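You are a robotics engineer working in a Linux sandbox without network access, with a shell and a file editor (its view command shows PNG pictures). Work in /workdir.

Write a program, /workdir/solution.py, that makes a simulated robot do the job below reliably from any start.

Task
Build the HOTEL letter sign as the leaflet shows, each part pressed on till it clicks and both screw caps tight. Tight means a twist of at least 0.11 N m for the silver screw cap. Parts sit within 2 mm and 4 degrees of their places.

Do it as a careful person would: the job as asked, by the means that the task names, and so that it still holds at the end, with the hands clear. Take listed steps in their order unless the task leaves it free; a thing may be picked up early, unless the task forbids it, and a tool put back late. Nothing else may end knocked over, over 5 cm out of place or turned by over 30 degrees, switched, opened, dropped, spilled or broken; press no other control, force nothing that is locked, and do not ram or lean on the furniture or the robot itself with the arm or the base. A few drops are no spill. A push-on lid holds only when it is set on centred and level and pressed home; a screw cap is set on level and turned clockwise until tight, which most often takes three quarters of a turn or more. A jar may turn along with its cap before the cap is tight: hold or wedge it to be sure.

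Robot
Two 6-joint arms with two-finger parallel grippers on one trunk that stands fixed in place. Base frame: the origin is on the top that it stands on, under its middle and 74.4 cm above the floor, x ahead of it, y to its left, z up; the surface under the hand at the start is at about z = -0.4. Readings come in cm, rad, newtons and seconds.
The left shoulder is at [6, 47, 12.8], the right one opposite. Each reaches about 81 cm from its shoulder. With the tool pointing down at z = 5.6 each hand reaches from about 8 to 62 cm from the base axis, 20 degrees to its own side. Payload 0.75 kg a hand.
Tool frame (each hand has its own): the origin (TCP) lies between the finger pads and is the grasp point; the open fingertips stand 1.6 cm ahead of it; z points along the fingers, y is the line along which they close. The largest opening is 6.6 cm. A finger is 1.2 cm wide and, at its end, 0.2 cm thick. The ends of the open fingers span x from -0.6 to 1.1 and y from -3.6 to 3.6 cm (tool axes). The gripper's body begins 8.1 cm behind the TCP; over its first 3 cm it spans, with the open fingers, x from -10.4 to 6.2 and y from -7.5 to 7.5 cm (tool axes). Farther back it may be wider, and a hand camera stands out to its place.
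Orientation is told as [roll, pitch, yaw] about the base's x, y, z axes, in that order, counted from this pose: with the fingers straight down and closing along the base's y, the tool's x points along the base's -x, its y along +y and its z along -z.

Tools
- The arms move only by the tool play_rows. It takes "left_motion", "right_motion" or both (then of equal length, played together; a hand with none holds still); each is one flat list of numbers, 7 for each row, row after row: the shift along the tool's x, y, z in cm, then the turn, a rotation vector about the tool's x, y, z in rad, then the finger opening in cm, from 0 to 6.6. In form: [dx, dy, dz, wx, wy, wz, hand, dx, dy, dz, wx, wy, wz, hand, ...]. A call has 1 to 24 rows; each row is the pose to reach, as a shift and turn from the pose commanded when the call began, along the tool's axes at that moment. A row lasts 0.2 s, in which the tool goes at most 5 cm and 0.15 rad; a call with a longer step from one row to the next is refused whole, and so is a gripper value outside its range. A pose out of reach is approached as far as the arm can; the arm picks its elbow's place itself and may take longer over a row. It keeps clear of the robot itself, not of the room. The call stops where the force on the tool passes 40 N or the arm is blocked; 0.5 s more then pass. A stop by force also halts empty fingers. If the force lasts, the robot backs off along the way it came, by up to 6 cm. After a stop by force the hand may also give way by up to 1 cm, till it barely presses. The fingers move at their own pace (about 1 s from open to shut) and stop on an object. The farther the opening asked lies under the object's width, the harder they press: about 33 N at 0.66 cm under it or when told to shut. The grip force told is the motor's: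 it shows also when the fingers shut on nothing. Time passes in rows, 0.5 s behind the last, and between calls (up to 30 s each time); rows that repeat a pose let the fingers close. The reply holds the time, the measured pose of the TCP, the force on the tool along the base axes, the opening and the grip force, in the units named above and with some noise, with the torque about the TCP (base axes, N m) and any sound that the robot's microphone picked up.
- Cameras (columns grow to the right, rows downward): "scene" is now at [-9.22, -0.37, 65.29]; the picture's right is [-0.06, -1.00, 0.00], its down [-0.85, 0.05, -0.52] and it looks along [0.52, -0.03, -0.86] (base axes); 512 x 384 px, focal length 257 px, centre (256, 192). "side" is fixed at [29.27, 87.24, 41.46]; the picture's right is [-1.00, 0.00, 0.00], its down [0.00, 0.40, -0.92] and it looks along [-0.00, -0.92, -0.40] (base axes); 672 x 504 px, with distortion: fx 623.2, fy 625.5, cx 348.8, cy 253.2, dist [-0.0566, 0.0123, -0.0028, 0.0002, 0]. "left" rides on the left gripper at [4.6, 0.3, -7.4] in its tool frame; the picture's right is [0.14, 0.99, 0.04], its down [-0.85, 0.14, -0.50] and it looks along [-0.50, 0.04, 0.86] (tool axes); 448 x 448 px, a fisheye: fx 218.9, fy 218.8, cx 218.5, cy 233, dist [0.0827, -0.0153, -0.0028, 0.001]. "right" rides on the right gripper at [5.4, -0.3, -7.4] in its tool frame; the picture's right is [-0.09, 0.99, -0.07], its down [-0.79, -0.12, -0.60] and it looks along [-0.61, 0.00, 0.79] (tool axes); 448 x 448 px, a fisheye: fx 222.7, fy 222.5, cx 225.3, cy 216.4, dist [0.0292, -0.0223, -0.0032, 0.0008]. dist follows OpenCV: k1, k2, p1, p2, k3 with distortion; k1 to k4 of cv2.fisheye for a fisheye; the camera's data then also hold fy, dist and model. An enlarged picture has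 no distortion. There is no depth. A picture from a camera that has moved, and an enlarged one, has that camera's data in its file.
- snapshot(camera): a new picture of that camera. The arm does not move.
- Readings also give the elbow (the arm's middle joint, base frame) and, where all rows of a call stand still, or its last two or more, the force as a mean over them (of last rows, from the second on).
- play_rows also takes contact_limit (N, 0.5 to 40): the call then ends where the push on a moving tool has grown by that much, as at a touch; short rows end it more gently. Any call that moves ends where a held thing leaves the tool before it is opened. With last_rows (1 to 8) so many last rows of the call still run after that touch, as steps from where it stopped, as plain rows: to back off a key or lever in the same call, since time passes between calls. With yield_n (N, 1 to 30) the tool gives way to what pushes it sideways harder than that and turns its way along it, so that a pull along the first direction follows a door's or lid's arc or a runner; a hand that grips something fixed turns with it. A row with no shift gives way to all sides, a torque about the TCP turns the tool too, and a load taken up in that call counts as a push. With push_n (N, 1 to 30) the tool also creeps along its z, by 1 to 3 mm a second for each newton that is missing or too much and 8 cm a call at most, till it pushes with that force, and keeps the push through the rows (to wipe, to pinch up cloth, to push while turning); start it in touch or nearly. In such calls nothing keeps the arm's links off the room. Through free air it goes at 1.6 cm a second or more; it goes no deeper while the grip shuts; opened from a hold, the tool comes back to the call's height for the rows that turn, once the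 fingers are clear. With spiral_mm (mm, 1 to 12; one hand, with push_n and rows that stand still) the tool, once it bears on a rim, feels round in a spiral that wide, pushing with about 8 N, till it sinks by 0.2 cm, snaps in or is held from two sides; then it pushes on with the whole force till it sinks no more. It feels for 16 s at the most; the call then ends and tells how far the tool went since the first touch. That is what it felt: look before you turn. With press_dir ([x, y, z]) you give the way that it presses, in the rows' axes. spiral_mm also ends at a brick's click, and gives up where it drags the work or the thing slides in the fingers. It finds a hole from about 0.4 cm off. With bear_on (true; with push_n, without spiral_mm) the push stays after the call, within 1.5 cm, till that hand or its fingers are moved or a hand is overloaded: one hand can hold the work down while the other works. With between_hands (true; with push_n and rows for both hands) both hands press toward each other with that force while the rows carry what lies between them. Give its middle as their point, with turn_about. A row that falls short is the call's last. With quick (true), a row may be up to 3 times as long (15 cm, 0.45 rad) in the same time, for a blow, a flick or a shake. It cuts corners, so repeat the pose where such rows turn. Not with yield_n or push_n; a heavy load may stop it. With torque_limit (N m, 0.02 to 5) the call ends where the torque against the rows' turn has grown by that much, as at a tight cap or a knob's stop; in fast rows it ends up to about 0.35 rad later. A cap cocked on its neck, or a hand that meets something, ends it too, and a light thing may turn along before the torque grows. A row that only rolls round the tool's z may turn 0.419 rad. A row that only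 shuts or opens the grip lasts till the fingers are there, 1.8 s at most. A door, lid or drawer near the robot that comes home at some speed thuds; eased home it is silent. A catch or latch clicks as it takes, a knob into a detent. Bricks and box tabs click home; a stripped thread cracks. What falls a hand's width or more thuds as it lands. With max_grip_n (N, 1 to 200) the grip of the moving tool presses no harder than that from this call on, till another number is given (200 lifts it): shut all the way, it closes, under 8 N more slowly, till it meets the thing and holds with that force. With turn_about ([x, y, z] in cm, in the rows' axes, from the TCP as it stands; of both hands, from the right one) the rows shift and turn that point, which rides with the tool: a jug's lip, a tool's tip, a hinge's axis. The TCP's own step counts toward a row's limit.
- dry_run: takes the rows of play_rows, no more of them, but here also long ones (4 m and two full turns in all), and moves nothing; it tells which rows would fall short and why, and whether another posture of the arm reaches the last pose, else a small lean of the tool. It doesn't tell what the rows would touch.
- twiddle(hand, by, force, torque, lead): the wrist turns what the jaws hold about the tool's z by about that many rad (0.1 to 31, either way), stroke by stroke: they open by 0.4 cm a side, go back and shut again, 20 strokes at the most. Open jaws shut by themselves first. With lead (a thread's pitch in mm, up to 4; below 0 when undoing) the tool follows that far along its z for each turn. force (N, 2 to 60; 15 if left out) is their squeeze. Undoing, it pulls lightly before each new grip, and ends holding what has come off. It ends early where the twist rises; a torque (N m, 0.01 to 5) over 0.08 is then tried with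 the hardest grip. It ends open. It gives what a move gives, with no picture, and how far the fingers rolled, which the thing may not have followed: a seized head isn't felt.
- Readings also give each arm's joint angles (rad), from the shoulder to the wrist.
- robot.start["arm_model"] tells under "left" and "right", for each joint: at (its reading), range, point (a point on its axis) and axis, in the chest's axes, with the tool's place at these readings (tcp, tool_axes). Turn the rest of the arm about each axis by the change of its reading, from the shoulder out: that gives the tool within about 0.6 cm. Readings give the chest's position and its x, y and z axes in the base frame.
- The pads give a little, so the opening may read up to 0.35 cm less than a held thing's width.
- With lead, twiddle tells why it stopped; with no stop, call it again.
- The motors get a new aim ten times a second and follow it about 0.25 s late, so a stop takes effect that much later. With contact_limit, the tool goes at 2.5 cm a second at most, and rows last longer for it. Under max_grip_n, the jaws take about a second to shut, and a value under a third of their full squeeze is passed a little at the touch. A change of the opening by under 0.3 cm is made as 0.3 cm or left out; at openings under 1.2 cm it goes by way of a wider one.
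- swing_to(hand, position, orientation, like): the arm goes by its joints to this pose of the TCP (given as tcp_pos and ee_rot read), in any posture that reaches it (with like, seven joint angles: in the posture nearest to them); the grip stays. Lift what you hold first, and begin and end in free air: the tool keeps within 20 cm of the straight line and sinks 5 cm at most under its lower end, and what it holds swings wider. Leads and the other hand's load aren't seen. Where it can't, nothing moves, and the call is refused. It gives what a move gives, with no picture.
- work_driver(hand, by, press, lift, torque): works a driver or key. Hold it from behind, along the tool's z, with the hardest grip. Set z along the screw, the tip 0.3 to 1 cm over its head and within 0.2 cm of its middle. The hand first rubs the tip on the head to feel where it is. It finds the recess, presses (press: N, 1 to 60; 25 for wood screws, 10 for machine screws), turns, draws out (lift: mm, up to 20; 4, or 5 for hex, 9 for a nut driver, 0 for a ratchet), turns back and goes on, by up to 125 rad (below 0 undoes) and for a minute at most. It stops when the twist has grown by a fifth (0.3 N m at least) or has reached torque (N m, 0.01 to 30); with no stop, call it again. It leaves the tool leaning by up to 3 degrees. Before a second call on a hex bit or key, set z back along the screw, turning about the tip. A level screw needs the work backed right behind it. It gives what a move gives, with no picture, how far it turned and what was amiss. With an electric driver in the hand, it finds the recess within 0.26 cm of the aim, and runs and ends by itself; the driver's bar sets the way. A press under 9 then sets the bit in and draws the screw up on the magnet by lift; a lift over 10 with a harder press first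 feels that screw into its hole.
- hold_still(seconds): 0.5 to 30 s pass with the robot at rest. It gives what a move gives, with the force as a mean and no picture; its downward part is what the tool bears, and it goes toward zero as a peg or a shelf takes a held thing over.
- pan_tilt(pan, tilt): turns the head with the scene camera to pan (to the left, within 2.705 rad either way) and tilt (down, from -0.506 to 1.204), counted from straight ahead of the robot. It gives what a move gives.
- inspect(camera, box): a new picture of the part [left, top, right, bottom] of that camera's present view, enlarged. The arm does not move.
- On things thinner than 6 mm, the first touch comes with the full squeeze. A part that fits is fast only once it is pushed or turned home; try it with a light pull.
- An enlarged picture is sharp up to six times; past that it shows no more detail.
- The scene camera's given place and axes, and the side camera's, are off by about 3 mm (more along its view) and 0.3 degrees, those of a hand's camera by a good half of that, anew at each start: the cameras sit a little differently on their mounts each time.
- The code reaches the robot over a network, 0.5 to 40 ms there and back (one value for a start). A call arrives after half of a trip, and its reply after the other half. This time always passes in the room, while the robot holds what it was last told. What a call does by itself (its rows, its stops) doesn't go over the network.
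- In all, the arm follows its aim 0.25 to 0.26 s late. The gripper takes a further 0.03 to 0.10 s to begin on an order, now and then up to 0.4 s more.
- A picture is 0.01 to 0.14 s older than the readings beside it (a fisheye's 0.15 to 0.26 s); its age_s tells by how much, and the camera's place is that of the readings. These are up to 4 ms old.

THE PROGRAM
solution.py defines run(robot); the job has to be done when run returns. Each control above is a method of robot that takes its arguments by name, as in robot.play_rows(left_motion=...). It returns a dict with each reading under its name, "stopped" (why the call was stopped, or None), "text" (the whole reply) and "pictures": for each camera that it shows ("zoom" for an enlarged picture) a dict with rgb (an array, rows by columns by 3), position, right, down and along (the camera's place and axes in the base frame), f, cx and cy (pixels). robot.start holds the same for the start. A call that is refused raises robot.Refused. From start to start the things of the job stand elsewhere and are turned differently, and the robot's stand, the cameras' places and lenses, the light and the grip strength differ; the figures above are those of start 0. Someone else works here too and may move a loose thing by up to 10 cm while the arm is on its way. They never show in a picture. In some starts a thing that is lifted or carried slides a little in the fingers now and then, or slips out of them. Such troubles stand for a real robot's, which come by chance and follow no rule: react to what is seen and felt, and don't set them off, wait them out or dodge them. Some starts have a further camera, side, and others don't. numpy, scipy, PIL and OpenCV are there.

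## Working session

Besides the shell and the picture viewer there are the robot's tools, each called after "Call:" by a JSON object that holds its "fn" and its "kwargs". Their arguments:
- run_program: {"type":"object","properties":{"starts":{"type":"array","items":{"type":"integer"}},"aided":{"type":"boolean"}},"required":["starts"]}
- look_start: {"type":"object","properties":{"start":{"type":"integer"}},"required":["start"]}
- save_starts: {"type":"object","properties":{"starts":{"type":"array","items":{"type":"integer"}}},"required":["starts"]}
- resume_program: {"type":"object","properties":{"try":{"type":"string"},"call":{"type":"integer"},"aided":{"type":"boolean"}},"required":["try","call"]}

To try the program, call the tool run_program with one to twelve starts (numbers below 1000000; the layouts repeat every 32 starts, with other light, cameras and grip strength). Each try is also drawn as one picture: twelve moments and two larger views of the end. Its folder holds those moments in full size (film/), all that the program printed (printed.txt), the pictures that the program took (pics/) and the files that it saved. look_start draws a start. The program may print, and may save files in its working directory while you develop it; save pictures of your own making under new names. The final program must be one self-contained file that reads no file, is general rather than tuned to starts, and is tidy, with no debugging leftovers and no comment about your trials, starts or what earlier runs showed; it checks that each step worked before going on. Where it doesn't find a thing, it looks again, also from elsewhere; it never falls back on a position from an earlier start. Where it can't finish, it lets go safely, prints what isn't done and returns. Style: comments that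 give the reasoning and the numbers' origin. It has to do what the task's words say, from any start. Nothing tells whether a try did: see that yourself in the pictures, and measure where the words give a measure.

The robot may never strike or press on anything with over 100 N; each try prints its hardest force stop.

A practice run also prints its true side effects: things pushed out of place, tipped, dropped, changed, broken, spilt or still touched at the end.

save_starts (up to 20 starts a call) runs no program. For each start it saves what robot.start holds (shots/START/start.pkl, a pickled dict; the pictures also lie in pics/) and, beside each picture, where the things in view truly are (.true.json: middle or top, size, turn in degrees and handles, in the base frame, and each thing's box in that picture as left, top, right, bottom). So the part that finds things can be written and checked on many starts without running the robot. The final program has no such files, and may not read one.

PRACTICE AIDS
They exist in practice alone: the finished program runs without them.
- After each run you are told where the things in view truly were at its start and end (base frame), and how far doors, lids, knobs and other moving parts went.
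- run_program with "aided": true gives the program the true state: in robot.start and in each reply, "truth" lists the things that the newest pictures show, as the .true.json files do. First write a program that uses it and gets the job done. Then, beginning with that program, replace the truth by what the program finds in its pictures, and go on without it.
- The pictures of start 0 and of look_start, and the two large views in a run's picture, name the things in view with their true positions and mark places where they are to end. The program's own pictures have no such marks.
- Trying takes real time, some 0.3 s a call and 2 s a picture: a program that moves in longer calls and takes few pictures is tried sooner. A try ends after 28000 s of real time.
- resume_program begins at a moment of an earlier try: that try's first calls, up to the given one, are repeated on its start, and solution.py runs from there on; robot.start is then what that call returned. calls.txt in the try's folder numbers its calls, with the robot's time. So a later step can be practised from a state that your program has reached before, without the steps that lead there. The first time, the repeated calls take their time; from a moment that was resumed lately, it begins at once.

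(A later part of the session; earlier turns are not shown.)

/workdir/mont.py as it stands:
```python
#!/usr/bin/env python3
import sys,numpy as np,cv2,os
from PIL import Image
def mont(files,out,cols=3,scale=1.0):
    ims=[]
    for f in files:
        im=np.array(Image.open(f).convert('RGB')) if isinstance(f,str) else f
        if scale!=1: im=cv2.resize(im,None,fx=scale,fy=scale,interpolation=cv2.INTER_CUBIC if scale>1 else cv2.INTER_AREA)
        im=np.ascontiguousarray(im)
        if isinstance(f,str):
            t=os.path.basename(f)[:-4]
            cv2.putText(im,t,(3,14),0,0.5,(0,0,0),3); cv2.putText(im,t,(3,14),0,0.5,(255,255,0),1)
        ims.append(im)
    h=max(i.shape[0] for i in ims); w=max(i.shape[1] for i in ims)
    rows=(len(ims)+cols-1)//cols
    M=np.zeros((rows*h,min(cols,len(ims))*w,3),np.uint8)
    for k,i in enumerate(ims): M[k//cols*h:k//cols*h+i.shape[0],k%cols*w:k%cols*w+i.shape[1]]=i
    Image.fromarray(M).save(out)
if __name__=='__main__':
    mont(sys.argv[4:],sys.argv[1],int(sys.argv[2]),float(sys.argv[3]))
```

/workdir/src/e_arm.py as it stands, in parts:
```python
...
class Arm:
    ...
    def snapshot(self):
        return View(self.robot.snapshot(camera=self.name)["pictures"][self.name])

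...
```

Call:
{"fn": "run_program", "kwargs": {"starts": [0,1,3,24]}}

```text
start 0: the program ran to its end; ended at 356 s after 168 calls; force stops 0; side effects: none; picture: runs/014_start0/film.png
truly, at the start (base frame, cm): grey light module middle [46.6, 34.3, 1.0], turned -18.0 degrees; grey light module middle [42.9, 20.0, 1.1], turned -127.0 degrees; grey light module middle [44.8, 12.8, 1.0], turned 153.0 degrees; grey light module middle [44.3, 6.9, 1.0], turned -95.0 degrees; grey light module middle [45.4, -1.7, 1.0], turned -111.0 degrees; white letter h block middle [38.3, -3.4, 1.7], turned 92.0 degrees; white letter o block middle [32.5, 23.4, 1.7], turned 166.0 degrees; white letter t block middle [37.3, 38.5, 0.8], turned -76.0 degrees; white letter e block middle [36.1, 5.5, 1.7], turned 102.0 degrees; white letter l block middle [36.2, 14.1, 1.7], turned -54.0 degrees; yellow letter h face middle [37.9, -42.2, 0.5], turned -175.0 degrees; yellow letter o face middle [38.3, -11.6, 0.9], turned -89.0 degrees; yellow letter t face middle [24.0, -34.4, 0.9], turned -59.0 degrees; yellow letter e face middle [28.6, -42.5, 0.5], turned 111.0 degrees; yellow letter l face middle [42.5, -21.4, 0.9], turned 94.0 degrees; red light bar middle [48.6, -16.6, 1.2], turned 91.0 degrees
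truly, at the end (base frame, cm): grey light module middle [46.6, 34.4, 1.0], turned -19.0 degrees; grey light module middle [42.8, 20.2, 1.1], turned -127.0 degrees; grey light module middle [44.7, 12.9, 1.0], turned 154.0 degrees; grey light module middle [44.2, 7.0, 1.0], turned -98.0 degrees; grey light module middle [45.3, -1.5, 1.0], turned -113.0 degrees; white letter h block middle [38.1, -3.2, 1.7], turned 91.0 degrees; white letter o block middle [32.5, 23.5, 1.7], turned 165.0 degrees; white letter t block middle [37.3, 38.5, 0.8], turned -76.0 degrees; white letter e block middle [36.0, 5.6, 1.7], turned 102.0 degrees; white letter l block middle [36.1, 14.3, 1.7], turned -54.0 degrees; yellow letter h face middle [37.8, -42.1, 0.5], turned -174.0 degrees; yellow letter o face middle [38.1, -11.5, 0.9], turned -89.0 degrees; yellow letter t face middle [23.9, -34.2, 0.9], turned -59.0 degrees; yellow letter e face middle [28.5, -42.4, 0.5], turned 113.0 degrees; yellow letter l face middle [42.3, -21.3, 0.9], turned 93.0 degrees; red light bar middle [19.6, -3.4, 1.9], turned 95.0 degrees

start 1: the program ran to its end; ended at 495 s after 180 calls; force stops 1, the hardest at 40 N; side effects: none; picture: runs/014_start1/film.png
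truly, at the start (base frame, cm): grey light module middle [50.1, 25.4, 1.0], turned 109.0 degrees; grey light module middle [41.7, 15.7, 1.0], turned -76.0 degrees; grey light module middle [46.6, 7.0, 1.0], turned -76.0 degrees; grey light module middle [47.0, 13.5, 1.0], turned -95.0 degrees; grey light module middle [49.9, -8.5, 1.0], turned -135.0 degrees; white letter h block middle [40.9, 2.6, 1.7], turned -53.0 degrees; white letter o block middle [41.4, -6.1, 1.7], turned -73.0 degrees; white letter t block middle [43.6, 30.6, 1.7], turned 82.0 degrees; white letter e block middle [37.0, 22.4, 1.7], turned 176.0 degrees; white letter l block middle [40.5, 9.2, 1.7], turned -95.0 degrees; yellow letter h face middle [38.0, -15.2, 0.9], turned 9.0 degrees; yellow letter o face middle [44.9, -39.7, 0.9], turned -69.0 degrees; yellow letter t face middle [42.3, -31.2, 0.9], turned 108.0 degrees; yellow letter e face middle [41.6, -24.4, 0.9], turned 102.0 degrees; yellow letter l face middle [25.5, -39.8, 0.9], turned -62.0 degrees; red light bar middle [51.2, -21.4, 1.0], turned -94.0 degrees
truly, at the end (base frame, cm): grey light module middle [50.2, 25.4, 1.0], turned 112.0 degrees; grey light module middle [41.7, 15.7, 1.0], turned -80.0 degrees; grey light module middle [46.6, 7.0, 1.0], turned -80.0 degrees; grey light module middle [47.0, 13.5, 1.0], turned -98.0 degrees; grey light module middle [49.9, -8.5, 1.0], turned -137.0 degrees; white letter h block middle [40.9, 2.6, 1.7], turned -53.0 degrees; white letter o block middle [41.4, -6.1, 1.7], turned -73.0 degrees; white letter t block middle [43.6, 30.6, 1.7], turned 82.0 degrees; white letter e block middle [37.0, 22.4, 1.7], turned 176.0 degrees; white letter l block middle [40.5, 9.2, 1.7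], turned -95.0 degrees; yellow letter h face middle [38.0, -15.2, 0.9], turned 9.0 degrees; yellow letter o face middle [44.9, -39.7, 0.9], turned -69.0 degrees; yellow letter t face middle [42.3, -31.2, 0.9], turned 108.0 degrees; yellow letter e face middle [41.6, -24.4, 0.9], turned 102.0 degrees; yellow letter l face middle [25.5, -39.8, 0.9], turned -62.0 degrees; red light bar middle [22.4, -6.9, 1.9], turned -89.0 degrees

start 3: the program ran to its end; ended at 558 s after 293 calls; force stops 0; side effects: none; picture: runs/014_start3/film.png
truly, at the start (base frame, cm): grey light module middle [51.7, 33.0, 0.8], turned -18.0 degrees; grey light module middle [50.9, 20.5, 0.8], turned 17.0 degrees; grey light module middle [50.6, 13.9, 0.8], turned 136.0 degrees; grey light module middle [48.6, 6.7, 0.8], turned 91.0 degrees; grey light module middle [49.7, 3.0, 0.8], turned -156.0 degrees; white letter h block middle [40.1, 27.5, 1.4], turned 98.0 degrees; white letter o block middle [40.2, 9.4, 1.4], turned -108.0 degrees; white letter t block middle [34.9, 36.6, 1.4], turned -64.0 degrees; white letter e block middle [42.5, 19.0, 1.4], turned -98.0 degrees; white letter l block middle [39.4, 1.4, 1.4], turned 84.0 degrees; yellow letter h face middle [36.1, -32.3, 0.6], turned 67.0 degrees; yellow letter o face middle [39.7, -6.0, 0.6], turned -110.0 degrees; yellow letter t face middle [38.4, -22.2, 0.6], turned 132.0 degrees; yellow letter e face middle [22.8, -36.0, 0.6], turned -51.0 degrees; yellow letter l face middle [40.0, -13.4, 0.6], turned -97.0 degrees; red light bar middle [47.6, -9.4, 0.7], turned -87.0 degrees
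truly, at the end (base frame, cm): grey light module middle [51.7, 33.0, 0.8], turned -18.0 degrees; grey light module middle [50.8, 20.5, 0.8], turned 17.0 degrees; grey light module middle [50.5, 13.9, 0.8], turned 136.0 degrees; grey light module middle [48.5, 6.7, 0.8], turned 91.0 degrees; grey light module middle [49.7, 2.9, 0.8], turned -156.0 degrees; white letter h block middle [40.1, 27.5, 1.4], turned 98.0 degrees; white letter o block middle [40.1, 9.4, 1.4], turned -108.0 degrees; white letter t block middle [34.9, 36.6, 1.4], turned -64.0 degrees; white letter e block middle [42.5, 19.0, 1.4], turned -98.0 degrees; white letter l block middle [39.4, 1.4, 1.4], turned 84.0 degrees; yellow letter h face middle [36.0, -32.3, 0.6], turned 67.0 degrees; yellow letter o face middle [39.7, -6.0, 0.6], turned -110.0 degrees; yellow letter t face middle [38.3, -22.2, 0.6], turned 132.0 degrees; yellow letter e face middle [22.8, -36.0, 0.6], turned -51.0 degrees; yellow letter l face middle [39.9, -13.4, 0.6], turned -97.0 degrees; red light bar middle [22.4, 1.2, 1.6], turned -92.0 degrees

start 24: the program ran to its end; ended at 402 s after 165 calls; force stops 0; side effects: none; picture: runs/014_start24/film.png
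truly, at the start (base frame, cm): grey light module middle [51.0, 22.0, 0.6], turned -68.0 degrees; grey light module middle [51.1, 18.6, 0.6], turned 116.0 degrees; grey light module middle [49.0, 11.2, 0.6], turned -151.0 degrees; grey light module middle [51.7, 4.8, 0.6], turned 167.0 degrees; grey light module middle [51.1, -3.4, 0.6], turned 177.0 degrees; white letter h block middle [42.4, 20.2, 1.2], turned 95.0 degrees; white letter o block middle [36.6, 31.2, 1.2], turned -116.0 degrees; white letter t block middle [42.9, -5.0, 1.2], turned -77.0 degrees; white letter e block middle [44.3, 4.0, 1.2], turned -111.0 degrees; white letter l block middle [42.3, 12.3, 1.2], turned 103.0 degrees; yellow letter h face middle [46.8, -38.6, 0.4], turned 145.0 degrees; yellow letter o face middle [42.4, -13.1, 0.4], turned -105.0 degrees; yellow letter t face middle [44.9, -19.7, 0.4], turned 94.0 degrees; yellow letter e face middle [35.5, -43.4, 0.0], turned 89.0 degrees; yellow letter l face middle [32.6, -33.2, 0.4], turned -73.0 degrees; red light bar middle [51.8, -19.7, 0.5], turned 98.0 degrees
truly, at the end (base frame, cm): grey light module middle [50.9, 22.0, 0.6], turned -68.0 degrees; grey light module middle [51.0, 18.6, 0.6], turned 116.0 degrees; grey light module middle [49.0, 11.1, 0.6], turned -151.0 degrees; grey light module middle [51.7, 4.8, 0.6], turned 167.0 degrees; grey light module middle [51.1, -3.5, 0.6], turned 177.0 degrees; white letter h block middle [42.4, 20.1, 1.2], turned 95.0 degrees; white letter o block middle [36.6, 31.2, 1.2], turned -116.0 degrees; white letter t block middle [42.9, -5.1, 1.2], turned -77.0 degrees; white letter e block middle [44.3, 3.9, 1.2], turned -111.0 degrees; white letter l block middle [42.3, 12.2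, 1.2], turned 103.0 degrees; yellow letter h face middle [46.8, -38.6, 0.4], turned 145.0 degrees; yellow letter o face middle [42.4, -13.1, 0.4], turned -105.0 degrees; yellow letter t face middle [44.9, -19.8, 0.4], turned 94.0 degrees; yellow letter e face middle [35.5, -43.5, 0.0], turned 90.0 degrees; yellow letter l face middle [32.6, -33.2, 0.4], turned -73.0 degrees; red light bar middle [24.8, -4.8, 1.3], turned -87.0 degrees
```

```bash
cd /workdir && ./lg 014_start0 | cut -c1-420
```

```text
 6 #1 SURVEY missing [] scale .954 [23.95 -3.14 1.5]
 28 calibrated right True #4 look .87/925 [-.09 0 -.07]
 41 calibrated left True #7 look .88/1006 [-.09 .17 -.11]
 41 MOVE bar right [48.18 -16.47 1.28] -> [19.39 -3.54 1.87] seat lean 10 10 w 1.14 cost 3.8 wall 54
 48 #8 look .92/566 [-.14 -.07 -.25] part .89 [0 -.16 -0 -0 -0 -0] 
 57 #9 look .90/430 [.09 -.01 -.08] took .9 w 1.02 miss [-.01 .08 -.01]
 60 #10 look .94/244 [.13 .02 .07] hold .92/104 [-.11 -.01 .02 -0 .01 0] w 1.02
 63 #11 look .97/245 [.04 -.01 .01] hold .92/109 [.16 -.01 .14 -0 -.03 0] w 1.02
 72 lower [0 -.85 .86 -.04 -0 0] [.02 -.84 .2 -.05 .01 0] [-.5 -4.6 8.4]
 72 #12 peek
 76 push 5 [-.18 .29 .14 -0 .02 -.02] [19.26 -4.58 2.13] [4.4 .4 2.2]
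 76 #13 peek
 80 #14 look .95/361 [.22 -.17 .02] STANDS .94 [0 .07 .16 -.01 0 0]
 85 lower [-.3 -3.3 7.4]
 86 HEARD snap None [2.0 2.3 19.3]
 86 push 18 [19.34 -3.64 2.8] [2.0 2.3 19.3]
 87 push 0 [19.32 -3.83 2.82] [-.7 -2.5 -1.2]
 88 #15 look .95/281 [.04 .03 -.01] STANDS .95 [-.01 .15 -.02 -.01 0 0]
 95 #16 SURVEY missing [] scale .954 [23.73 -2.89 1.51]
 95 MOVE cap left [22.87 26.64 1.13] -> [17.61 17.41 2.23] seat lean 0 0 w 2.10 cost .1 wall 126
 102 #17 look .85/837 [-.14 .03 .05] part .79 [-.03 -.06 -0 0 -0 -0] 
 109 #18 look .85/516 [-.01 -.31 -.13] took .75 w 1.97 miss [-.08 -.1 -.02]
 111 #19 look .91/239 [-.01 .19 -.07] hold .97/41 [-.26 -.02 .17 0 .03 -0] w 1.97
 113 #20 look .89/225 [-.03 -.05 -.03] hold .92/39 [-.02 0 .03 .02 -0 -0] w 1.97
 118 lower [0 -.01 1.02 0 0 0] [-.08 .01 .69 .01 .01 0] [-1.6 4.8 14.9]
 122 push 0 [.2 -.1 .19 .01 .01 .01] [17.6 17.67 2.5] [2.1 -3.0 -.9]
 122 in [.2 -.1 .19 .01 .01 .01] q5 .029 aim .028 [2.1 -3.0 -.9] [-.22 .17 .04] 1.96 {'stopped': None}
 140 tw [0 -.22 .15 .04 .03 -.89] q5 .912 aim .028 [.3 .1 -.3] [.03 .02 .03] 3.21 {'stopped': None 'fingers rolled': 3.002 'strokes': 3} fingers rolled: 3.002 strokes: 3
 156 tw [-.14 .05 .03 .04 .02 -1.79] q5 1.829 aim .028 [.1 -.8 .5] [.04 .05 .02] 3.23 {'stopped': None 'fingers rolled': 3.002 'strokes': 3} fingers rolled: 3.002 strokes: 3
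 179 tw [-.14 -.12 -.09 .05 .02 -1.63] q5 1.656 aim .028 [.0 -.8 -.2] [-.03 .02 .0] 3.23 {'stopped': None 'fingers rolled': 3.002 'strokes': 3} fingers rolled: 3.002 strokes: 3
 196 tw [-.05 -.03 -.12 .06 0 -2.54] q5 2.569 aim .028 [-.5 .3 -.4] [-.05 -.04 .03] 3.28 {'stopped': None 'fingers rolled': 3.002 'strokes': 2} fingers rolled: 3.002 strokes: 2
 199 #25 look .96/358 [.02 -.01 .01] STANDS .81 [-.06 .03 -.01 0 -.01 0]
 199 -.006064926880830593
 199 MOVE cap left [14.36 35.1 .31] -> [25.8 3.71 2.23] stage lean 30 30 w 2.10 cost 4.5 wall 277
 204 #26 look .89/338 [-.17 -.38 -.1] part .67 [-.02 -.27 -0 0 -0 -0] 
 210 #27 look .95/159 [-.04 .02 .01] took .68 w 1.97 miss [.03 -.08 -.05]
 214 #28 look .98/416 [.16 -.15 -.16] hold 1.00/28 [-.25 -.01 .25 -0 -.01 -0] w 1.97
 218 lower [-.8 2.9 3.2]
 221 MOVE cap right [25.73 3.8 2.23] -> [21.11 -23.94 2.23] seat lean 0 0 w 2.10 cost .1 wall 295
 231 #29 look .90/1026 [-.1 .08 .18] part .96 [.03 .02 -.04 -0 0 0] 
 244 #30 look .90/858 [.02 .06 -.01] took .96 w 1.97 miss [.04 -.03 .01]
 247 #31 look .91/115 [0 -.03 -.06] hold .96/41 [-.02 -.01 .03 -0 .02 0] w 1.97
 250 #32 look .91/159 [-.01 -0 -.01] hold .98/41 [-.03 0 .04 0 0 -0] w 1.97
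 259 lower [.12 -.2 .95 -0 -0 -0] [.17 -.15 .73 -.01 -.02 -0] [-3.4 -5.0 17.7]
 263 push 0 [-.06 .09 .2 -.02 -.02 -.01] [21.02 -24.05 2.4] [1.0 1.3 -1.3]
 263 in [-.06 .09 .2 -.02 -.02 -.01] q5 .152 aim .156 [1.0 1.3 -1.3] [.14 .03 .03] 1.97 {'stopped': None}
 279 tw [-.08 -.12 .06 -.02 -.02 -.9] q5 1.056 aim .156 [-2.2 -2.7 -.3] [-.01 -.03 .09] 3.21 {'stopped': None 'fingers rolled': 3.002 'strokes': 3} fingers rolled: 3.002 strokes: 3
 296 tw [-.06 -.08 -.08 -.01 -0 -1.8] q5 1.963 aim .156 [.5 -.2 -.1] [.04 -.01 .03] 3.28 {'stopped': None 'fingers rolled': 3.002 'strokes': 3} fingers rolled: 3.002 strokes: 3
 320 tw [-.12 -.05 -.21 .01 -.01 -1.64] q5 1.820 aim .156 [.7 -.3 .4] [-.05 -.03 .06] 3.16 {'stopped': None 'fingers rolled': 3.002 'strokes': 3} fingers rolled: 3.002 strokes: 3
 345 tw [-.16 -.1 -.23 .01 -.01 -1.49] q5 1.669 aim .156 [1.1 .6 .0] [-.05 .04 .06] 3.16 {'stopped': None 'fingers rolled': 3.002 'strokes': 3} fingers rolled: 3.002 strokes: 3
 349 #37 look .92/333 [-.02 -.01 .01] STANDS .86 [.02 .06 -.02 .01 .01 -0]
 349 -.01633275560021107
 355 #38 SURVEY missing [] scale .954 [23.72 -2.97 1.52]
```

```bash
cd /workdir && ./lg 014_start1 | cut -c1-330 | sed "s/{'stopped': None.*}//"; ./lg 014_start24 | cut -c1-330 | sed "s/{'stopped': None.*}//"
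```

```text
 5 #1 SURVEY missing [] scale .968 [27.73 -6.6 1.5]
 27 calibrated right True #4 look .91/1110 [-.12 -.04 -.04]
 40 calibrated left True #7 look .92/847 [-0 -.08 -.11]
 40 MOVE bar right [52.03 -21.23 1.04] -> [34 0 7.06] stage lean 20 48 w 1.65 cost 3.0 wall 50
 48 #8 look .87/796 [-.16 -.15 -.01] part .89 [.05 .08 -.02 -0 -0 -0] 
 55 #9 look .82/622 [.06 .06 -.01] took .93 w 1.52 miss [-.15 .05 -.06]
 59 #10 look .87/391 [.18 .12 .03] hold .95/121 [-.12 .08 .24 -0 -.02 .02] w 1.52
 82 #12 look .94/439 [.02 -.01 .03] HANDED .93 w 1.06 [-.07 0 -.14 0 0 0]
 85 #13 look .89/217 [-.03 .04 -.18] hold .95/122 [.18 .02 -.04 0 -.02 .01] w 1.06
 88 #14 look .97/176 [.01 .07 -.04] hold .95/121 [.18 0 .01 -0 -.01 0] w 1.06
 97 lower [-.05 -.78 -.72 .04 -0 0] [-0 -.72 -.13 .04 -0 -0] [.3 -.4 5.6]
 97 #15 peek
 102 push 5 [-.07 .08 .07 .01 -.03 -.01] [22.95 -5.59 1.63] [2.0 .4 2.4]
 102 #16 peek
 106 #17 look .95/186 [.03 .06 .01] STANDS .93 [-.02 -.01 -.15 .02 -0 0]
 113 lower [-2.1 7.0 8.2]
 114 push 18 [23.09 -6.58 2.77] [-2.1 3.1 18.7]
 116 push 24 [23.09 -6.59 2.77] [1.5 -5.2 27.6]
 117 push 29 [23.09 -6.58 2.76] [-1.9 3.6 27.7]
 119 HEARD None stopped in row 4 (left hand): the force on the tool passed its limit at 40 N (the readings are from after the stop); the commanded pose is now the measured one [.4 2.6 -.2]
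 119 MISHAP stopped in row 4 (left hand): the force on the tool passed its limit at 40 N (the readings are from after the stop); the commanded pose is now the measured one
 127 #18 SURVEY missing [] scale .968 [27.66 -6.68 1.5]
 127 Traceback (most recent call last):
 File "solution.py" line 1908 in run
 drive(bmost=1); b.recover()
 ~~~~~^^^^^^^^^^
 File "solution.py" line 1877 in drive
 try: b.advance()
 ~~~~~~~~~^^
 File "solution.py" line 1810 in advance
 if not self.take(moves[0]):
 ~~~~~^^^
IndexError: list index out of range
 127 MOVE cap left [20.43 27.37 1.12] -> [22.78 14.27 2.23] seat lean 0 0 w 2.13 cost .1 wall 159
 135 #19 look .94/648 [-.18 .02 -.1] part .60 [-.08 -.11 -0 0 0 -0] 
 142 #20 look .94/300 [.05 .01 -.08] took .68 w 1.98 miss [-.06 .03 -.05]
 144 #21 look .94/234 [-.12 .13 -.03] hold .99/44 [-.18 .01 .33 -0 .03 0] w 1.98
 146 #22 look .91/221 [0 -.09 -.01] hold .94/43 [-.02 .01 .04 0 -.01 -0] w 1.98
 151 lower [.05 .02 .95 -0 0 0] [.01 .11 .58 .01 .01 0] [-1.5 2.0 10.2]
 151 in [.01 .11 .58 .01 .01 0] q5 .169 aim .169 [-1.5 2.0 10.2] [.05 .05 .01] 1.98  stops so far: 1 the hardest at 40 N
 168 tw [-.02 .04 -.04 .02 .02 -.89] q5 1.060 aim .169 [-2.0 2.8 -.6] [-.04 -.05 .03] 3.17  stops so far: 1 the hardest at 40 N fingers rolled: 3.002 strokes: 3
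 185 tw [-.06 -.08 -.04 .01 .02 -1.78] q5 1.940 aim .169 [-.6 .4 .8] [.02 .04 .06] 3.3  stops so far: 1 the hardest at 40 N fingers rolled: 3.002 strokes: 3
 208 tw [.04 -.03 -.1 .02 .03 -1.63] q5 1.786 aim .169 [.7 -.9 .1] [.01 .02 -.01] 3.2  stops so far: 1 the hardest at 40 N fingers rolled: 3.002 strokes: 3
 231 tw [.03 -.01 -.12 .02 .03 -1.47] q5 1.618 aim .169 [.6 .0 -.2] [.06 .02 .04] 3.2  stops so far: 1 the hardest at 40 N fingers rolled: 3.002 strokes: 3
 234 #27 look .97/249 [.08 -.03 -0] STANDS .95 [-.03 -.09 -.11 .02 -0 0]
 234 -.10692402296416281
 234 MOVE cap left [16.61 16.76 .28] -> [13.18 3.78 .34] stage lean 0 0 w 2.13 cost 2.6 wall 310
 239 #28 look .91/851 [.01 -.01 .08] part .64 [-.02 -.07 -0 0 -0 0] 
 245 #29 look .82/399 [.03 .05 -.06] took .69 w 1.98 miss [.07 .1 -.06]
 247 #30 look .88/280 [-0 .01 -.08] hold .79/34 [-.08 0 .23 .01 .05 -0] w 1.98
 252 lower [-.9 3.9 5.7]
 254 MOVE cap right [13.22 4.04 .34] -> [23.64 -27.83 2.23] seat lean 0 0 w 2.13 cost .1 wall 325
 265 #31 look .92/425 [-.04 -.25 .25] part .66 [-.09 -.03 -.06 -0 0 -0] 
 275 #32 look .87/403 [.03 .01 .06] took .6 w 1.95 miss [-.07 .02 -.13]
 278 #33 look .98/82 [.01 -.03 0] hold .95/37 [-.05 -.03 .07 -.01 .03 0] w 1.95
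 283 #34 look .95/111 [-.01 -.06 -.03] hold .99/40 [-.03 -0 .04 -0 -0 0] w 1.95
 292 lower [-.05 .19 .94 0 -0 -0] [-.03 .04 .16 -.02 -.02 -0] [-.9 -2.4 12.1]
 292 in [-.03 .04 .16 -.02 -.02 -0] q5 .144 aim .141 [-.9 -2.4 12.1] [.04 -.03 -.03] 1.95  stops so far: 1 the hardest at 40 N
 308 tw [-.02 -.27 .02 -.02 -.02 -.9] q5 1.044 aim .141 [-1.1 -1.9 .1] [-.02 -.02 .09] 3.14  stops so far: 1 the hardest at 40 N fingers rolled: 3.002 strokes: 3
 374 tw [-.04 -.02 -.42 -.01 -.01 -1.47] q5 1.595 aim .141 [2.6 2.9 -.9] [-.03 .05 .02] 6.6  stops so far: 1 the hardest at 40 N fingers rolled: 3.002 strokes: 4
 411 tw [.01 -.13 -.39 0 .01 -2.36] q5 2.496 aim .141 [1.5 1.6 -1.1] [-.05 .02 -.05] 6.6  stops so far: 1 the hardest at 40 N fingers rolled: 3.002 strokes: 2
 482 tw [-.04 .46 -.41 -0 .02 -2.96] q5 3.063 aim .141 [.7 1.0 .2] [.03 -.01 .02] 6.6  stops so far: 1 the hardest at 40 N fingers rolled: 2.304 strokes: 4
 485 #39 look .98/213 [-.04 -.03 0] STANDS .93 [-.02 .01 .05 -0 -.01 0]
 485 .0476512695588478
 493 #40 SURVEY missing [] scale .968 [27.74 -6.65 1.5]
 5 #1 SURVEY missing [] scale .935 [29.72 -4.09 1.5]
 28 calibrated right True #4 look .89/913 [-.02 .12 .03]
 41 calibrated left True #7 look .92/856 [-.03 -.21 .01]
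 41 MOVE bar right [52.08 -19.21 1.06] -> [42 0 6.51] stage lean 10 46 w 1.59 cost 2.0 wall 51
 49 #8 look .89/748 [-.08 .13 .08] part .86 [.02 .04 -.02 -0 -0 -0] 
 60 #9 look .86/272 [.13 -0 -.05] took .84 w 1.49 miss [-.01 .03 -.02]
 64 #10 look .98/259 [.09 -.06 .04] hold .89/128 [.08 .02 .24 .01 -.03 -0] w 1.49
 87 #12 look .80/565 [-.03 -.04 .02] HANDED .87 w 1.02 [.07 0 -.09 0 0 0]
 90 #13 look .93/203 [-.1 .11 -.08] hold .95/124 [.02 .03 -.02 0 0 .01] w 1.02
 95 #14 look .96/187 [.02 .04 -.02] hold .89/115 [-.11 -.02 -.19 -.01 .03 -0] w 1.02
 104 lower [.06 -.82 -.93 .04 -0 -0] [-.01 -.74 -.39 .04 -.01 -0] [-2.3 5.8 7.3]
 104 #15 peek
 109 push 0 [-.01 -.74 -.35 .04 -.01 -0] [25.08 -2.19 1.87] [-1.9 4.2 6.6]
 109 #16 peek
 114 push 5 [-.1 .22 -.19 0 -.03 -.01] [25.03 -3.17 1.65] [1.1 4.2 2.5]
 114 #17 peek
 118 MISHAP the part isn't in its seat
 126 #19 SURVEY missing [('bar' '')] scale .935 [29.66 -4.17 1.49]
 126 Traceback (most recent call last):
 File "solution.py" line 1908 in run
 drive(bmost=1); b.recover()
 ~~~~~^^^^^^^^^^
 File "solution.py" line 1877 in drive
 try: b.advance()
 ~~~~~~~~~^^
 File "solution.py" line 1806 in advance
 part i = self.choose(kind [i for k i in self.fitted if k == kind and not self.fitted[k i]])
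 ~~~~~~~~~~~^^^^^^^^^^^^^^^^^^^^^^^^^^^^^^^^^^^^^^^^^^^^^^^^^^^^^^^^^^^^^^^^^^^^^^^^^^
 File "solution.py" line 1799 in choose
 j k = min(zip(*linear_sum_assignment(costs)) key=lambda pair: costs[pair])
 ~~~^^^^^^^^^^^^^^^^^^^^^^^^^^^^^^^^^^^^^^^^^^^^^^^^^^^^^^^^^^^^^^^^^^
ValueError: min() iterable argument is empty
 126 MOVE cap right [19.08 -6.79 .33] -> [26.51 -24.72 2.19] seat lean 0 0 w 2.06 cost .1 wall 158
 136 #20 look .82/871 [.04 -.08 -.04] part .61 [.01 -.06 -0 -0 -0 0] 
 142 #21 look .81/527 [.03 0 -.08] took .72 w 1.92 miss [-.03 -.06 -.14]
 144 #22 look .96/94 [.06 .02 -.01] hold .91/39 [-.11 -.01 .27 -0 .04 0] w 1.92
 147 #23 look .94/126 [-.05 -.04 -.04] hold .99/43 [-.05 .01 .1 -0 -.01 0] w 1.92
 152 lower [0 .03 .95 -0 -0 0] [-.08 -.01 .62 -.01 .01 0] [-2.7 -3.8 15.2]
 156 push 0 [-.08 .07 .21 -.01 .02 -.01] [26.14 -24.97 2.53] [1.6 2.7 .8]
 156 in [-.08 .07 .21 -.01 .02 -.01] q5 .005 aim .006 [1.6 2.7 .8] [.09 -.03 -.07] 1.92 
 172 tw [.03 .15 .12 -.02 .04 -.89] q5 .875 aim .006 [-.6 .7 -.1] [-.02 .03 .03] 3.1  fingers rolled: 3.002 strokes: 3
 190 tw [-.29 .02 -.09 -.02 .03 -1.79] q5 1.790 aim .006 [-1.7 -1.1 -.1] [.04 -.02 .02] 3.16  fingers rolled: 3.002 strokes: 3
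 214 tw [-.08 .03 -.14 -.01 .05 -1.63] q5 1.619 aim .006 [-.9 -1.2 .4] [.07 -.04 .03] 3.16  fingers rolled: 3.002 strokes: 3
 242 tw [-.05 0 -.18 -0 .04 -2.52] q5 2.511 aim .006 [-1.6 -1.7 .7] [.05 -.09 .0] 6.57  fingers rolled: 3.002 strokes: 2
 245 #28 look .99/201 [-.03 -.09 -.01] STANDS .93 [-.02 .01 .07 -0 0 0]
 245 .06633969758062053
 245 MOVE cap left [18.5 11.11 .33] -> [24.22 15.89 2.19] seat lean 0 0 w 2.06 cost .1 wall 338
 254 #29 look .92/622 [-.04 .15 -.09] part .68 [-.02 .03 -0 0 -0 -0] 
 262 #30 look .88/424 [.04 0 -.1] took .7 w 1.95 miss [-.02 .08 -.09]
 265 #31 look .87/165 [-0 .03 -.06] hold .96/38 [-.15 .01 .28 -0 .04 0] w 1.95
 267 #32 look .95/198 [.05 .01 -.05] hold .97/39 [-.03 -0 .06 0 -.02 -0] w 1.95
 274 lower [-.01 .02 .96 0 0 0] [-.04 .07 .55 .01 .01 -0] [-1.1 2.8 12.1]
 274 in [-.04 .07 .55 .01 .01 -0] q5 .270 aim .266 [-1.1 2.8 12.1] [.03 -.01 -.02] 1.95 
 290 tw [.21 -.02 -.18 .02 .02 -.88] q5 1.145 aim .266 [-.7 .2 .2] [.05 .06 .04] 3.13  fingers rolled: 3.002 strokes: 3
 322 tw [-.06 -.12 -.26 .01 .02 -1.79] q5 2.056 aim .266 [.9 -1.7 -.2] [.04 .0 .04] 5.15  fingers rolled: 3.002 strokes: 5
 385 HEARD None the grip shut on nothing [-1.8 1.7 -.2]
 385 tw [-.85 -.42 -.81 -.02 .06 -2.83] q5 3.060 aim .266 [-1.8 1.7 -.2] [-.09 .16 -.26] 3.35 {'stopped': 'the grip shut on nothing' 'fingers rolled': 2.618 'strokes': 2} fingers rolled: 2.618 strokes: 2 stopped: the grip shut on nothing
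 387 HEARD None the jaws are shut and hold nothing [-2.1 3.7 1.7]
 387 tw [-.97 -.28 -.69 -.03 .09 -2.84] q5 3.069 aim .266 [-2.1 3.7 1.7] [.14 .11 -.14] 3.13 {'stopped': 'the jaws are shut and hold nothing' 'fingers rolled': .0 'strokes': 0} fingers rolled: .0 strokes: 0 stopped: the jaws are shut and hold nothing
 390 #37 look .90/219 [-.03 .22 -.02] STANDS .88 [-.04 .02 .02 0 -.02 -0]
 390 .022935993364190388
 400 #38 SURVEY missing [('bar' '')] scale .935 [29.77 -4.18 1.48]
```

```bash
cd /workdir && ./lg 014_start3 | cut -c1-230 | sed "s/{'stopped': None.*}//" | grep -v peek | head -60; ls runs/014_start1/*.jpg | head -12;  python3 mont.py v/a.png 3 1 runs/014_start1/015peek.jpg runs/014_start1/016peek.jpg runs/014_start24/017peek.jpg;  ./crop 014_start0 14 15 014_start1 17 014_start24 18;
```

```text
 5 #1 SURVEY missing [] scale .944 [26.99 .32 1.5]
 27 calibrated right True #4 look .94/858 [.01 -.18 .06]
 40 calibrated left True #7 look .87/907 [-.26 -.09 -.04]
 40 MOVE bar right [47.38 -10.01 1.04] -> [42 0 7] stage lean 10 46 w 1.61 cost 2.0 wall 50
 48 #8 look .93/912 [-.16 .11 -.44] part .94 [.01 .01 -0 -0 -0 -0] 
 54 #9 look .91/619 [.04 .03 -0] took .9 w 1.51 miss [-.08 -0 -.15]
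 59 #10 look .90/517 [-.02 -.02 .05] hold .98/126 [.01 -.04 .18 -.01 -.02 0] w 1.51
 79 #12 look .66/520 [.05 -.09 .04] HANDED .78 w 1.01 [-.01 0 -.04 0 0 0]
 83 #13 look .96/249 [.05 -.12 -.06] hold .93/112 [.05 .03 -.42 .01 .04 0] w 1.01
 86 #14 look .94/188 [-.04 -.02 -.07] hold .84/103 [.01 .01 .01 0 -0 -0] w 1.01
 90 lower [-0 -.67 -.79 .04 -0 0] [-.04 -.71 -.32 .05 -0 0] [-.6 3.9 12.9]
 95 push 0 [-.07 -.71 -.32 .04 -.01 -.01] [22.41 2.55 1.7] [-1.1 1.4 8.1]
 99 push 4 [-1.18 1.08 -.33 -.02 -.04 -.01] [21.21 .77 1.62] [1.5 -3.6 4.1]
 104 #18 look .89/202 [.1 0 -.01] hold .83/103 [-.04 -.01 -.05 -0 -.02 0] w 1.01
 111 lower [-.08 -.74 -.81 .03 -0 -0] [-.04 -.87 -.36 .05 -.01 -0] [-.9 4.1 8.6]
 115 push 0 [-.1 -.67 -.34 .05 -.02 -.01] [22.39 2.57 1.71] [-2.5 3.9 5.9]
 120 push 4 [-1.09 1.07 -.35 -.02 -.04 -.01] [21.32 .82 1.63] [2.2 -2.8 2.9]
 123 #22 look .93/193 [-.07 .1 -.05] hold .83/106 [-.02 .01 -.03 0 -.02 -0] w 1.01
 131 lower [.15 -.77 -.87 .04 0 0] [0 -.82 -.34 .04 -0 0] [-2.1 1.9 7.9]
 136 push 0 [-.11 -.73 -.3 .05 -.01 -.01] [22.38 2.65 1.67] [-.7 1.4 13.4]
 141 push 4 [-1.18 1.1 -.24 -.02 -.03 -.01] [21.23 .82 1.52] [2.4 -4.1 3.9]
 145 #26 look .92/209 [-.04 -.13 -.01] hold .93/120 [.07 -.01 -.11 -0 -.02 0] w 1.01
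 154 lower [-.05 -.78 -.97 .03 -0 -0] [-.09 -.87 -.41 .05 -.01 -0] [-2.1 4.7 9.0]
 159 push 0 [-.32 -.83 -.4 .06 -.02 0] [22.19 2.72 1.71] [-2.2 3.7 10.7]
 163 push 4 [-1.23 .92 -.26 -.01 -.03 -0] [21.2 .96 1.47] [2.7 -3.7 4.8]
 163 MISHAP the part doesn't go in
 171 #30 look .95/274 [.17 -.14 -.07] hold .95/123 [-.05 -0 .04 0 -.01 -0] w 1.01
 176 lower [.3 1.0 4.9]
 183 #32 SURVEY missing [] scale .944 [26.91 .24 1.5]
 183 MOVE bar right [24.21 5.1 2.32] -> [22.38 .39 1.87] seat lean 0 0 w 1.13 cost 1.1 wall 277
 193 #33 look .91/854 [.01 -.14 .08] part .97 [-.06 .03 0 -0 0 0] 
 203 #34 look .90/399 [.06 -.04 -.14] took .93 w 1.01 miss [-.03 -.1 .17]
 205 #35 look .97/366 [.02 -.08 .13] hold .95/123 [.02 -.03 -.03 -0 .02 .01] w 1.01
 210 #36 look .92/257 [0 .01 .04] hold .97/124 [-.02 .01 -.03 0 .01 -0] w 1.01
 219 lower [-.04 -.75 -.71 .03 0 0] [-.01 -.86 -.48 .04 0 0] [-1.5 -5.0 8.7]
 223 push 0 [.03 -.6 -.36 .04 .01 .01] [22.25 -1.73 2.3] [-.4 .6 6.1]
 228 push 4 [.02 .42 -.25 -.01 .02 .02] [22.28 -.71 2.11] [3.7 1.3 3.7]
 233 #40 look .97/177 [.06 -.02 -.02] hold .97/125 [.03 .01 -.18 .01 -.04 -.01] w 1.01
 242 lower [.04 -.59 -.79 .03 0 0] [-0 -.67 -.41 .05 0 0] [-2.8 -7.4 12.2]
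 246 push 0 [-0 -.6 -.32 .04 .01 0] [22.29 -1.71 2.14] [.2 .1 5.5]
 251 push 4 [-.01 .32 -.2 -0 .02 .01] [22.31 -.78 1.95] [3.7 -1.5 1.0]
 254 #44 look .93/217 [-.03 -.07 .04] STANDS .95 [-.03 .12 -.12 .01 0 .01]
 259 lower [-2.3 -7.1 10.9]
 260 HEARD snap None [1.1 2.1 20.2]
 260 push 18 [22.31 .28 2.8] [1.1 2.1 20.2]
 261 push 0 [22.37 .09 2.78] [-.2 -.7 .0]
 263 #45 look .93/199 [.04 -0 -.02] STANDS .93 [-0 .13 -.01 .01 -0 .01]
 270 #46 SURVEY missing [] scale .944 [26.91 .38 1.5]
 270 MOVE cap left [16.9 18.64 .31] -> [23.25 21.06 2.21] seat lean 0 0 w 2.08 cost .1 wall 418
 278 #47 look .90/555 [0 .07 -.06] part .74 [-.08 -.02 .02 0 -0 -0] 
 285 #48 look .83/326 [-.02 -.01 -.02] took .6 w 1.97 miss [.01 -.09 .13]
 287 #49 look .92/185 [.05 .04 -.05] hold .93/42 [-.08 0 .19 -.01 .04 0] w 1.97
 289 #50 look .82/204 [-.04 -.02 -.02] hold .95/44 [-.04 0 .05 -.01 0 0] w 1.97
 294 lower [-.02 .04 .83 0 0 -0] [-.06 .16 .6 .01 0 -0] [-3.8 4.8 17.0]
 298 push 0 [.04 .07 .2 .02 0 0] [23.15 21.34 2.67] [-.1 .0 2.2]
 298 in [.04 .07 .2 .02 0 0] q5 .173 aim .173 [-.1 .0 2.2] [-.01 .05 -.04] 1.94 
 316 tw [.07 -.06 .08 .03 -.03 -.89] q5 1.044 aim .173 [-.4 .5 -.1] [.03 .04 .09] 3.22  fingers rolled: 3.002 strokes: 3
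 336 tw [.2 .05 -.08 -0 -.04 -1.8] q5 1.972 aim .173 [-.4 -.6 -.5] [-.03 .0 .07] 3.16  fingers rolled: 3.002 strokes: 3
 360 tw [.09 -.12 -.05 0 -.03 -1.65] q5 1.827 aim .173 [1.0 -.7 .3] [.08 .0 .03] 3.19  fingers rolled: 3.002 strokes: 3
 385 tw [.07 -.02 -.02 .01 -.02 -1.52] q5 1.704 aim .173 [-.9 .3 1.4] [.06 -.02 .06] 3.19  fingers rolled: 3.002 strokes: 3
runs/014_start1/001survey.jpg
runs/014_start1/008sight.jpg
runs/014_start1/010hold.jpg
runs/014_start1/012hand.jpg
runs/014_start1/013hold.jpg
runs/014_start1/014hold.jpg
runs/014_start1/015peek.jpg
runs/014_start1/016peek.jpg
runs/014_start1/017mishap.jpg
runs/014_start1/017seated.jpg
runs/014_start1/018survey.jpg
runs/014_start1/019sight.jpg
```

View /workdir/v/a.png

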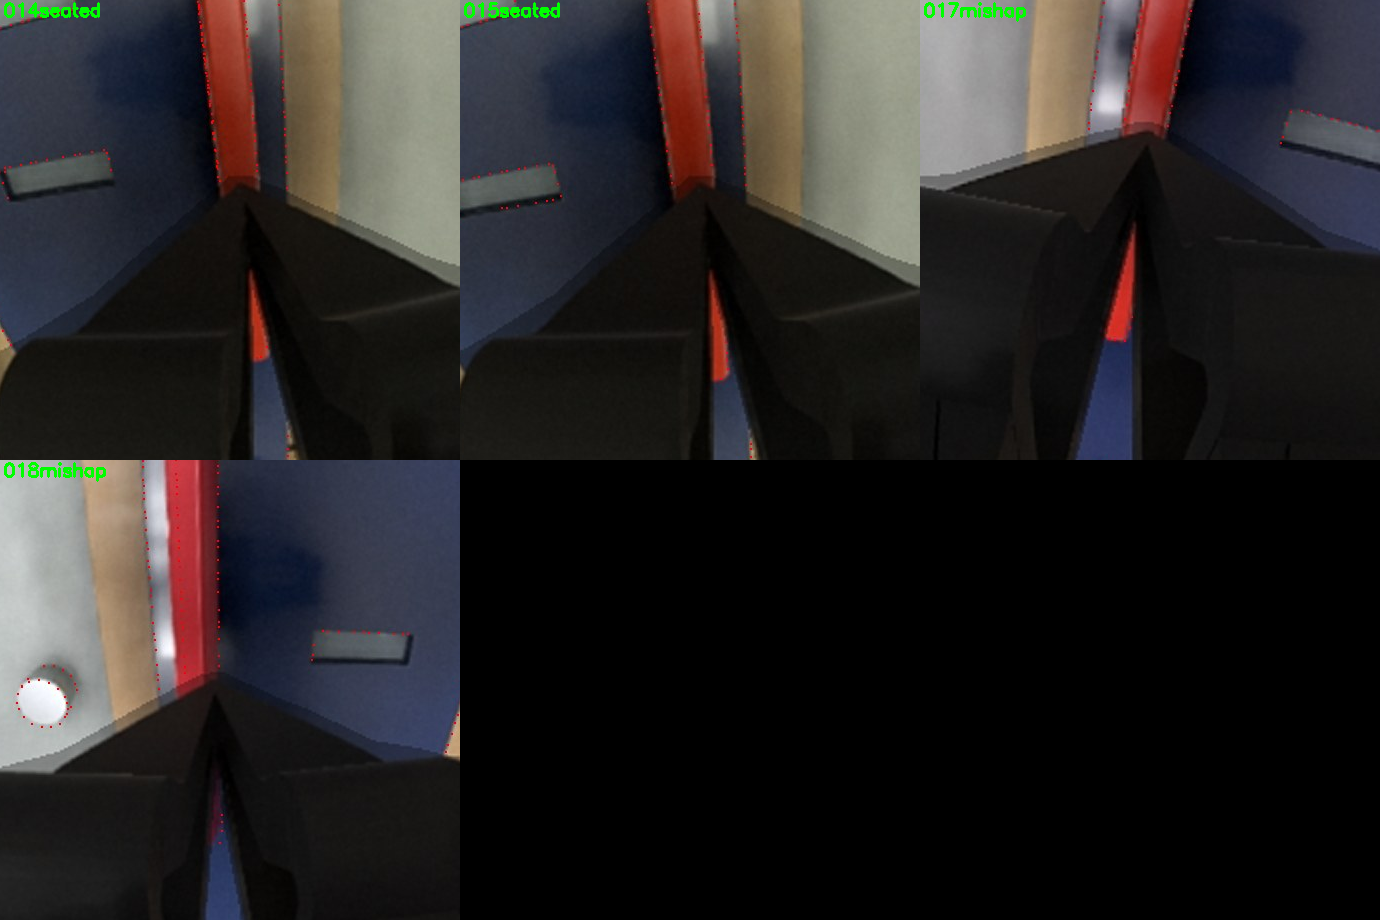

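```bash
cd /workdir
grep -n -m3 twiddle runs/014_start0/calls.txt | cut -c1-150; grep -n -m1 twiddle runs/014_start24/calls.txt | cut -c1-150; sed -n 62,72p runs/014_start1/calls.txt | cut -c1-100
cat > solution.py <<'E'
import numpy as np
def run(robot):
    r=robot.snapshot(camera='scene'); 
    for c in('scene','left'): print([t for t in robot.snapshot(camera=c).get('truth',[]) if 'bar' in t['name']])
E
```

```text
96:96 140.3 s twiddle
98:98 156.4 s twiddle
100:100 179.7 s twiddle
108:108 172.3 s twiddle
62 93.5 s play_rows
63 95.6 s play_rows
64 97.6 s play_rows
65 97.6 s inspect
66 102.4 s play_rows
67 102.4 s inspect
68 104.0 s play_rows
69 105.3 s play_rows
70 106.8 s play_rows
71 106.8 s snapshot
72 109.5 s play_rows
```

Call:
{"fn": "resume_program", "kwargs": {"try": "014_start1", "call": 71, "aided": true}}

```text
start 1: the program ran to its end; ended at 107 s after 3 calls; force stops 0; side effects: none; picture: runs/015_start1/film.png
truly, at the start (base frame, cm): grey light module middle [50.1, 25.4, 1.0], turned 109.0 degrees; grey light module middle [41.7, 15.7, 1.0], turned -76.0 degrees; grey light module middle [46.6, 7.0, 1.0], turned -76.0 degrees; grey light module middle [47.0, 13.5, 1.0], turned -95.0 degrees; grey light module middle [49.9, -8.5, 1.0], turned -135.0 degrees; white letter h block middle [40.9, 2.6, 1.7], turned -53.0 degrees; white letter o block middle [41.4, -6.1, 1.7], turned -73.0 degrees; white letter t block middle [43.6, 30.6, 1.7], turned 82.0 degrees; white letter e block middle [37.0, 22.4, 1.7], turned 176.0 degrees; white letter l block middle [40.5, 9.2, 1.7], turned -95.0 degrees; yellow letter h face middle [38.0, -15.2, 0.9], turned 9.0 degrees; yellow letter o face middle [44.9, -39.7, 0.9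], turned -69.0 degrees; yellow letter t face middle [42.3, -31.2, 0.9], turned 108.0 degrees; yellow letter e face middle [41.6, -24.4, 0.9], turned 102.0 degrees; yellow letter l face middle [25.5, -39.8, 0.9], turned -62.0 degrees; red light bar middle [51.2, -21.4, 1.0], turned -94.0 degrees
truly, at the end (base frame, cm): grey light module middle [50.1, 25.4, 1.0], turned 112.0 degrees; grey light module middle [41.7, 15.7, 1.0], turned -80.0 degrees; grey light module middle [46.6, 7.0, 1.0], turned -80.0 degrees; grey light module middle [47.0, 13.5, 1.0], turned -98.0 degrees; grey light module middle [49.9, -8.5, 1.0], turned -137.0 degrees; white letter h block middle [40.9, 2.6, 1.7], turned -53.0 degrees; white letter o block middle [41.4, -6.1, 1.7], turned -73.0 degrees; white letter t block middle [43.6, 30.6, 1.7], turned 82.0 degrees; white letter e block middle [37.0, 22.4, 1.7], turned 176.0 degrees; white letter l block middle [40.5, 9.2, 1.7], turned -95.0 degrees; yellow letter h face middle [38.0, -15.2, 0.9], turned 9.0 degrees; yellow letter o face middle [44.9, -39.7, 0.9], turned -69.0 degrees; yellow letter t face middle [42.3, -31.2, 0.9], turned 108.0 degrees; yellow letter e face middle [41.6, -24.4, 0.9], turned 102.0 degrees; yellow letter l face middle [25.5, -39.8, 0.9], turned -62.0 degrees; red light bar middle [22.3, -7.0, 1.9], turned -89.0 degrees
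[{'name': 'red light bar', 'centre': [22.3, -7.0, 1.9], 'size': [17.3, 1.2, 1.6], 'yaw': -89.0, 'tilt': 180, 'foot_top_z': [1.1, 2.7]}]
[{'name': 'red light bar', 'centre': [22.3, -7.0, 1.9], 'size': [17.3, 1.2, 1.6], 'yaw': -89.0, 'tilt': 180, 'foot_top_z': [1.1, 2.7]}]
```

```bash
cd /workdir
ls runs/014_start1/pics | grep png | sed -n 20,40p | tr '\n' ' '; python3 mont.py v/a.png 4 0.8 $(ls runs/014_start1/pics/*_{left,right}.png | sort | sed -n 13,20p)
```

```text
024_right.png 025_right.png 027_right.png 030_right.png 034_left.png 035_left.png 037_left.png 040_left.png 044_right.png 046_right.png 052_right.png 054_left.png 058_left.png 070_left.png 072_left.png 079_zoom.png 081_zoom.png 086_left.png 102_scene.png 103_zoom.png 104_zoom.png 
```

View /workdir/v/a.png

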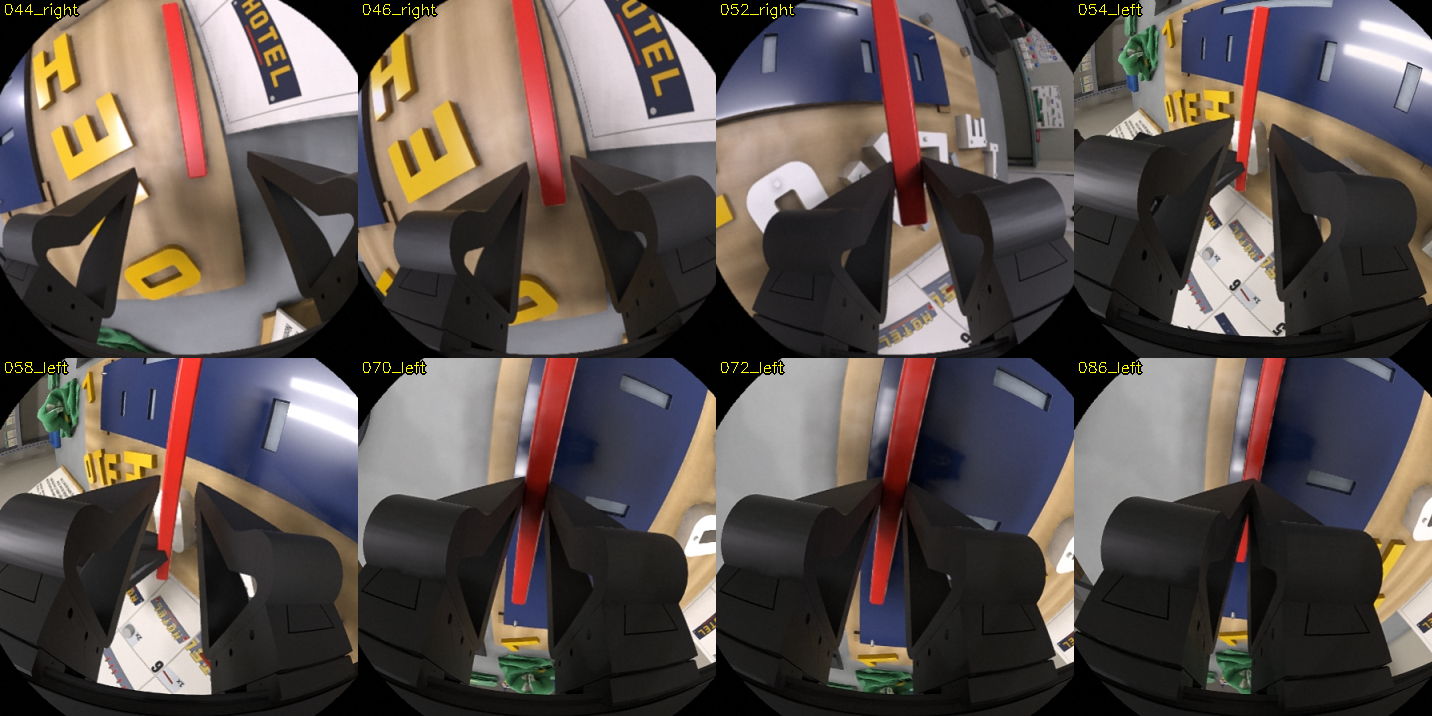

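```bash
cd /workdir && sed -n 36,52p runs/014_start1/calls.txt | tr '\n' ';'
cat > solution.py <<'E'
import numpy as np,cv2
def run(robot):
    for i,(c,b) in enumerate([('right',[205,215,285,295]),('right',[180,0,280,100]),('left',[195,0,275,80]),('left',[170,170,250,250]),('scene',[200,130,330,230]),('side',[200,150,450,340])]):
        cv2.imwrite('z%d.png'%i,np.uint8(robot.inspect(camera=c,box=b)['pictures']['zoom']['rgb'])[...,::-1])
E
```

```text
36 45.1 s play_rows;37 48.5 s play_rows;38 48.5 s snapshot;39 51.4 s play_rows;40 51.5 s snapshot;41 54.2 s play_rows;42 55.1 s play_rows;43 59.6 s play_rows;44 59.6 s snapshot;45 63.0 s play_rows;46 63.0 s snapshot;47 65.7 s play_rows;48 67.9 s play_rows;49 67.9 s snapshot;50 70.6 s play_rows;51 72.8 s play_rows;52 74.9 s play_rows;
```

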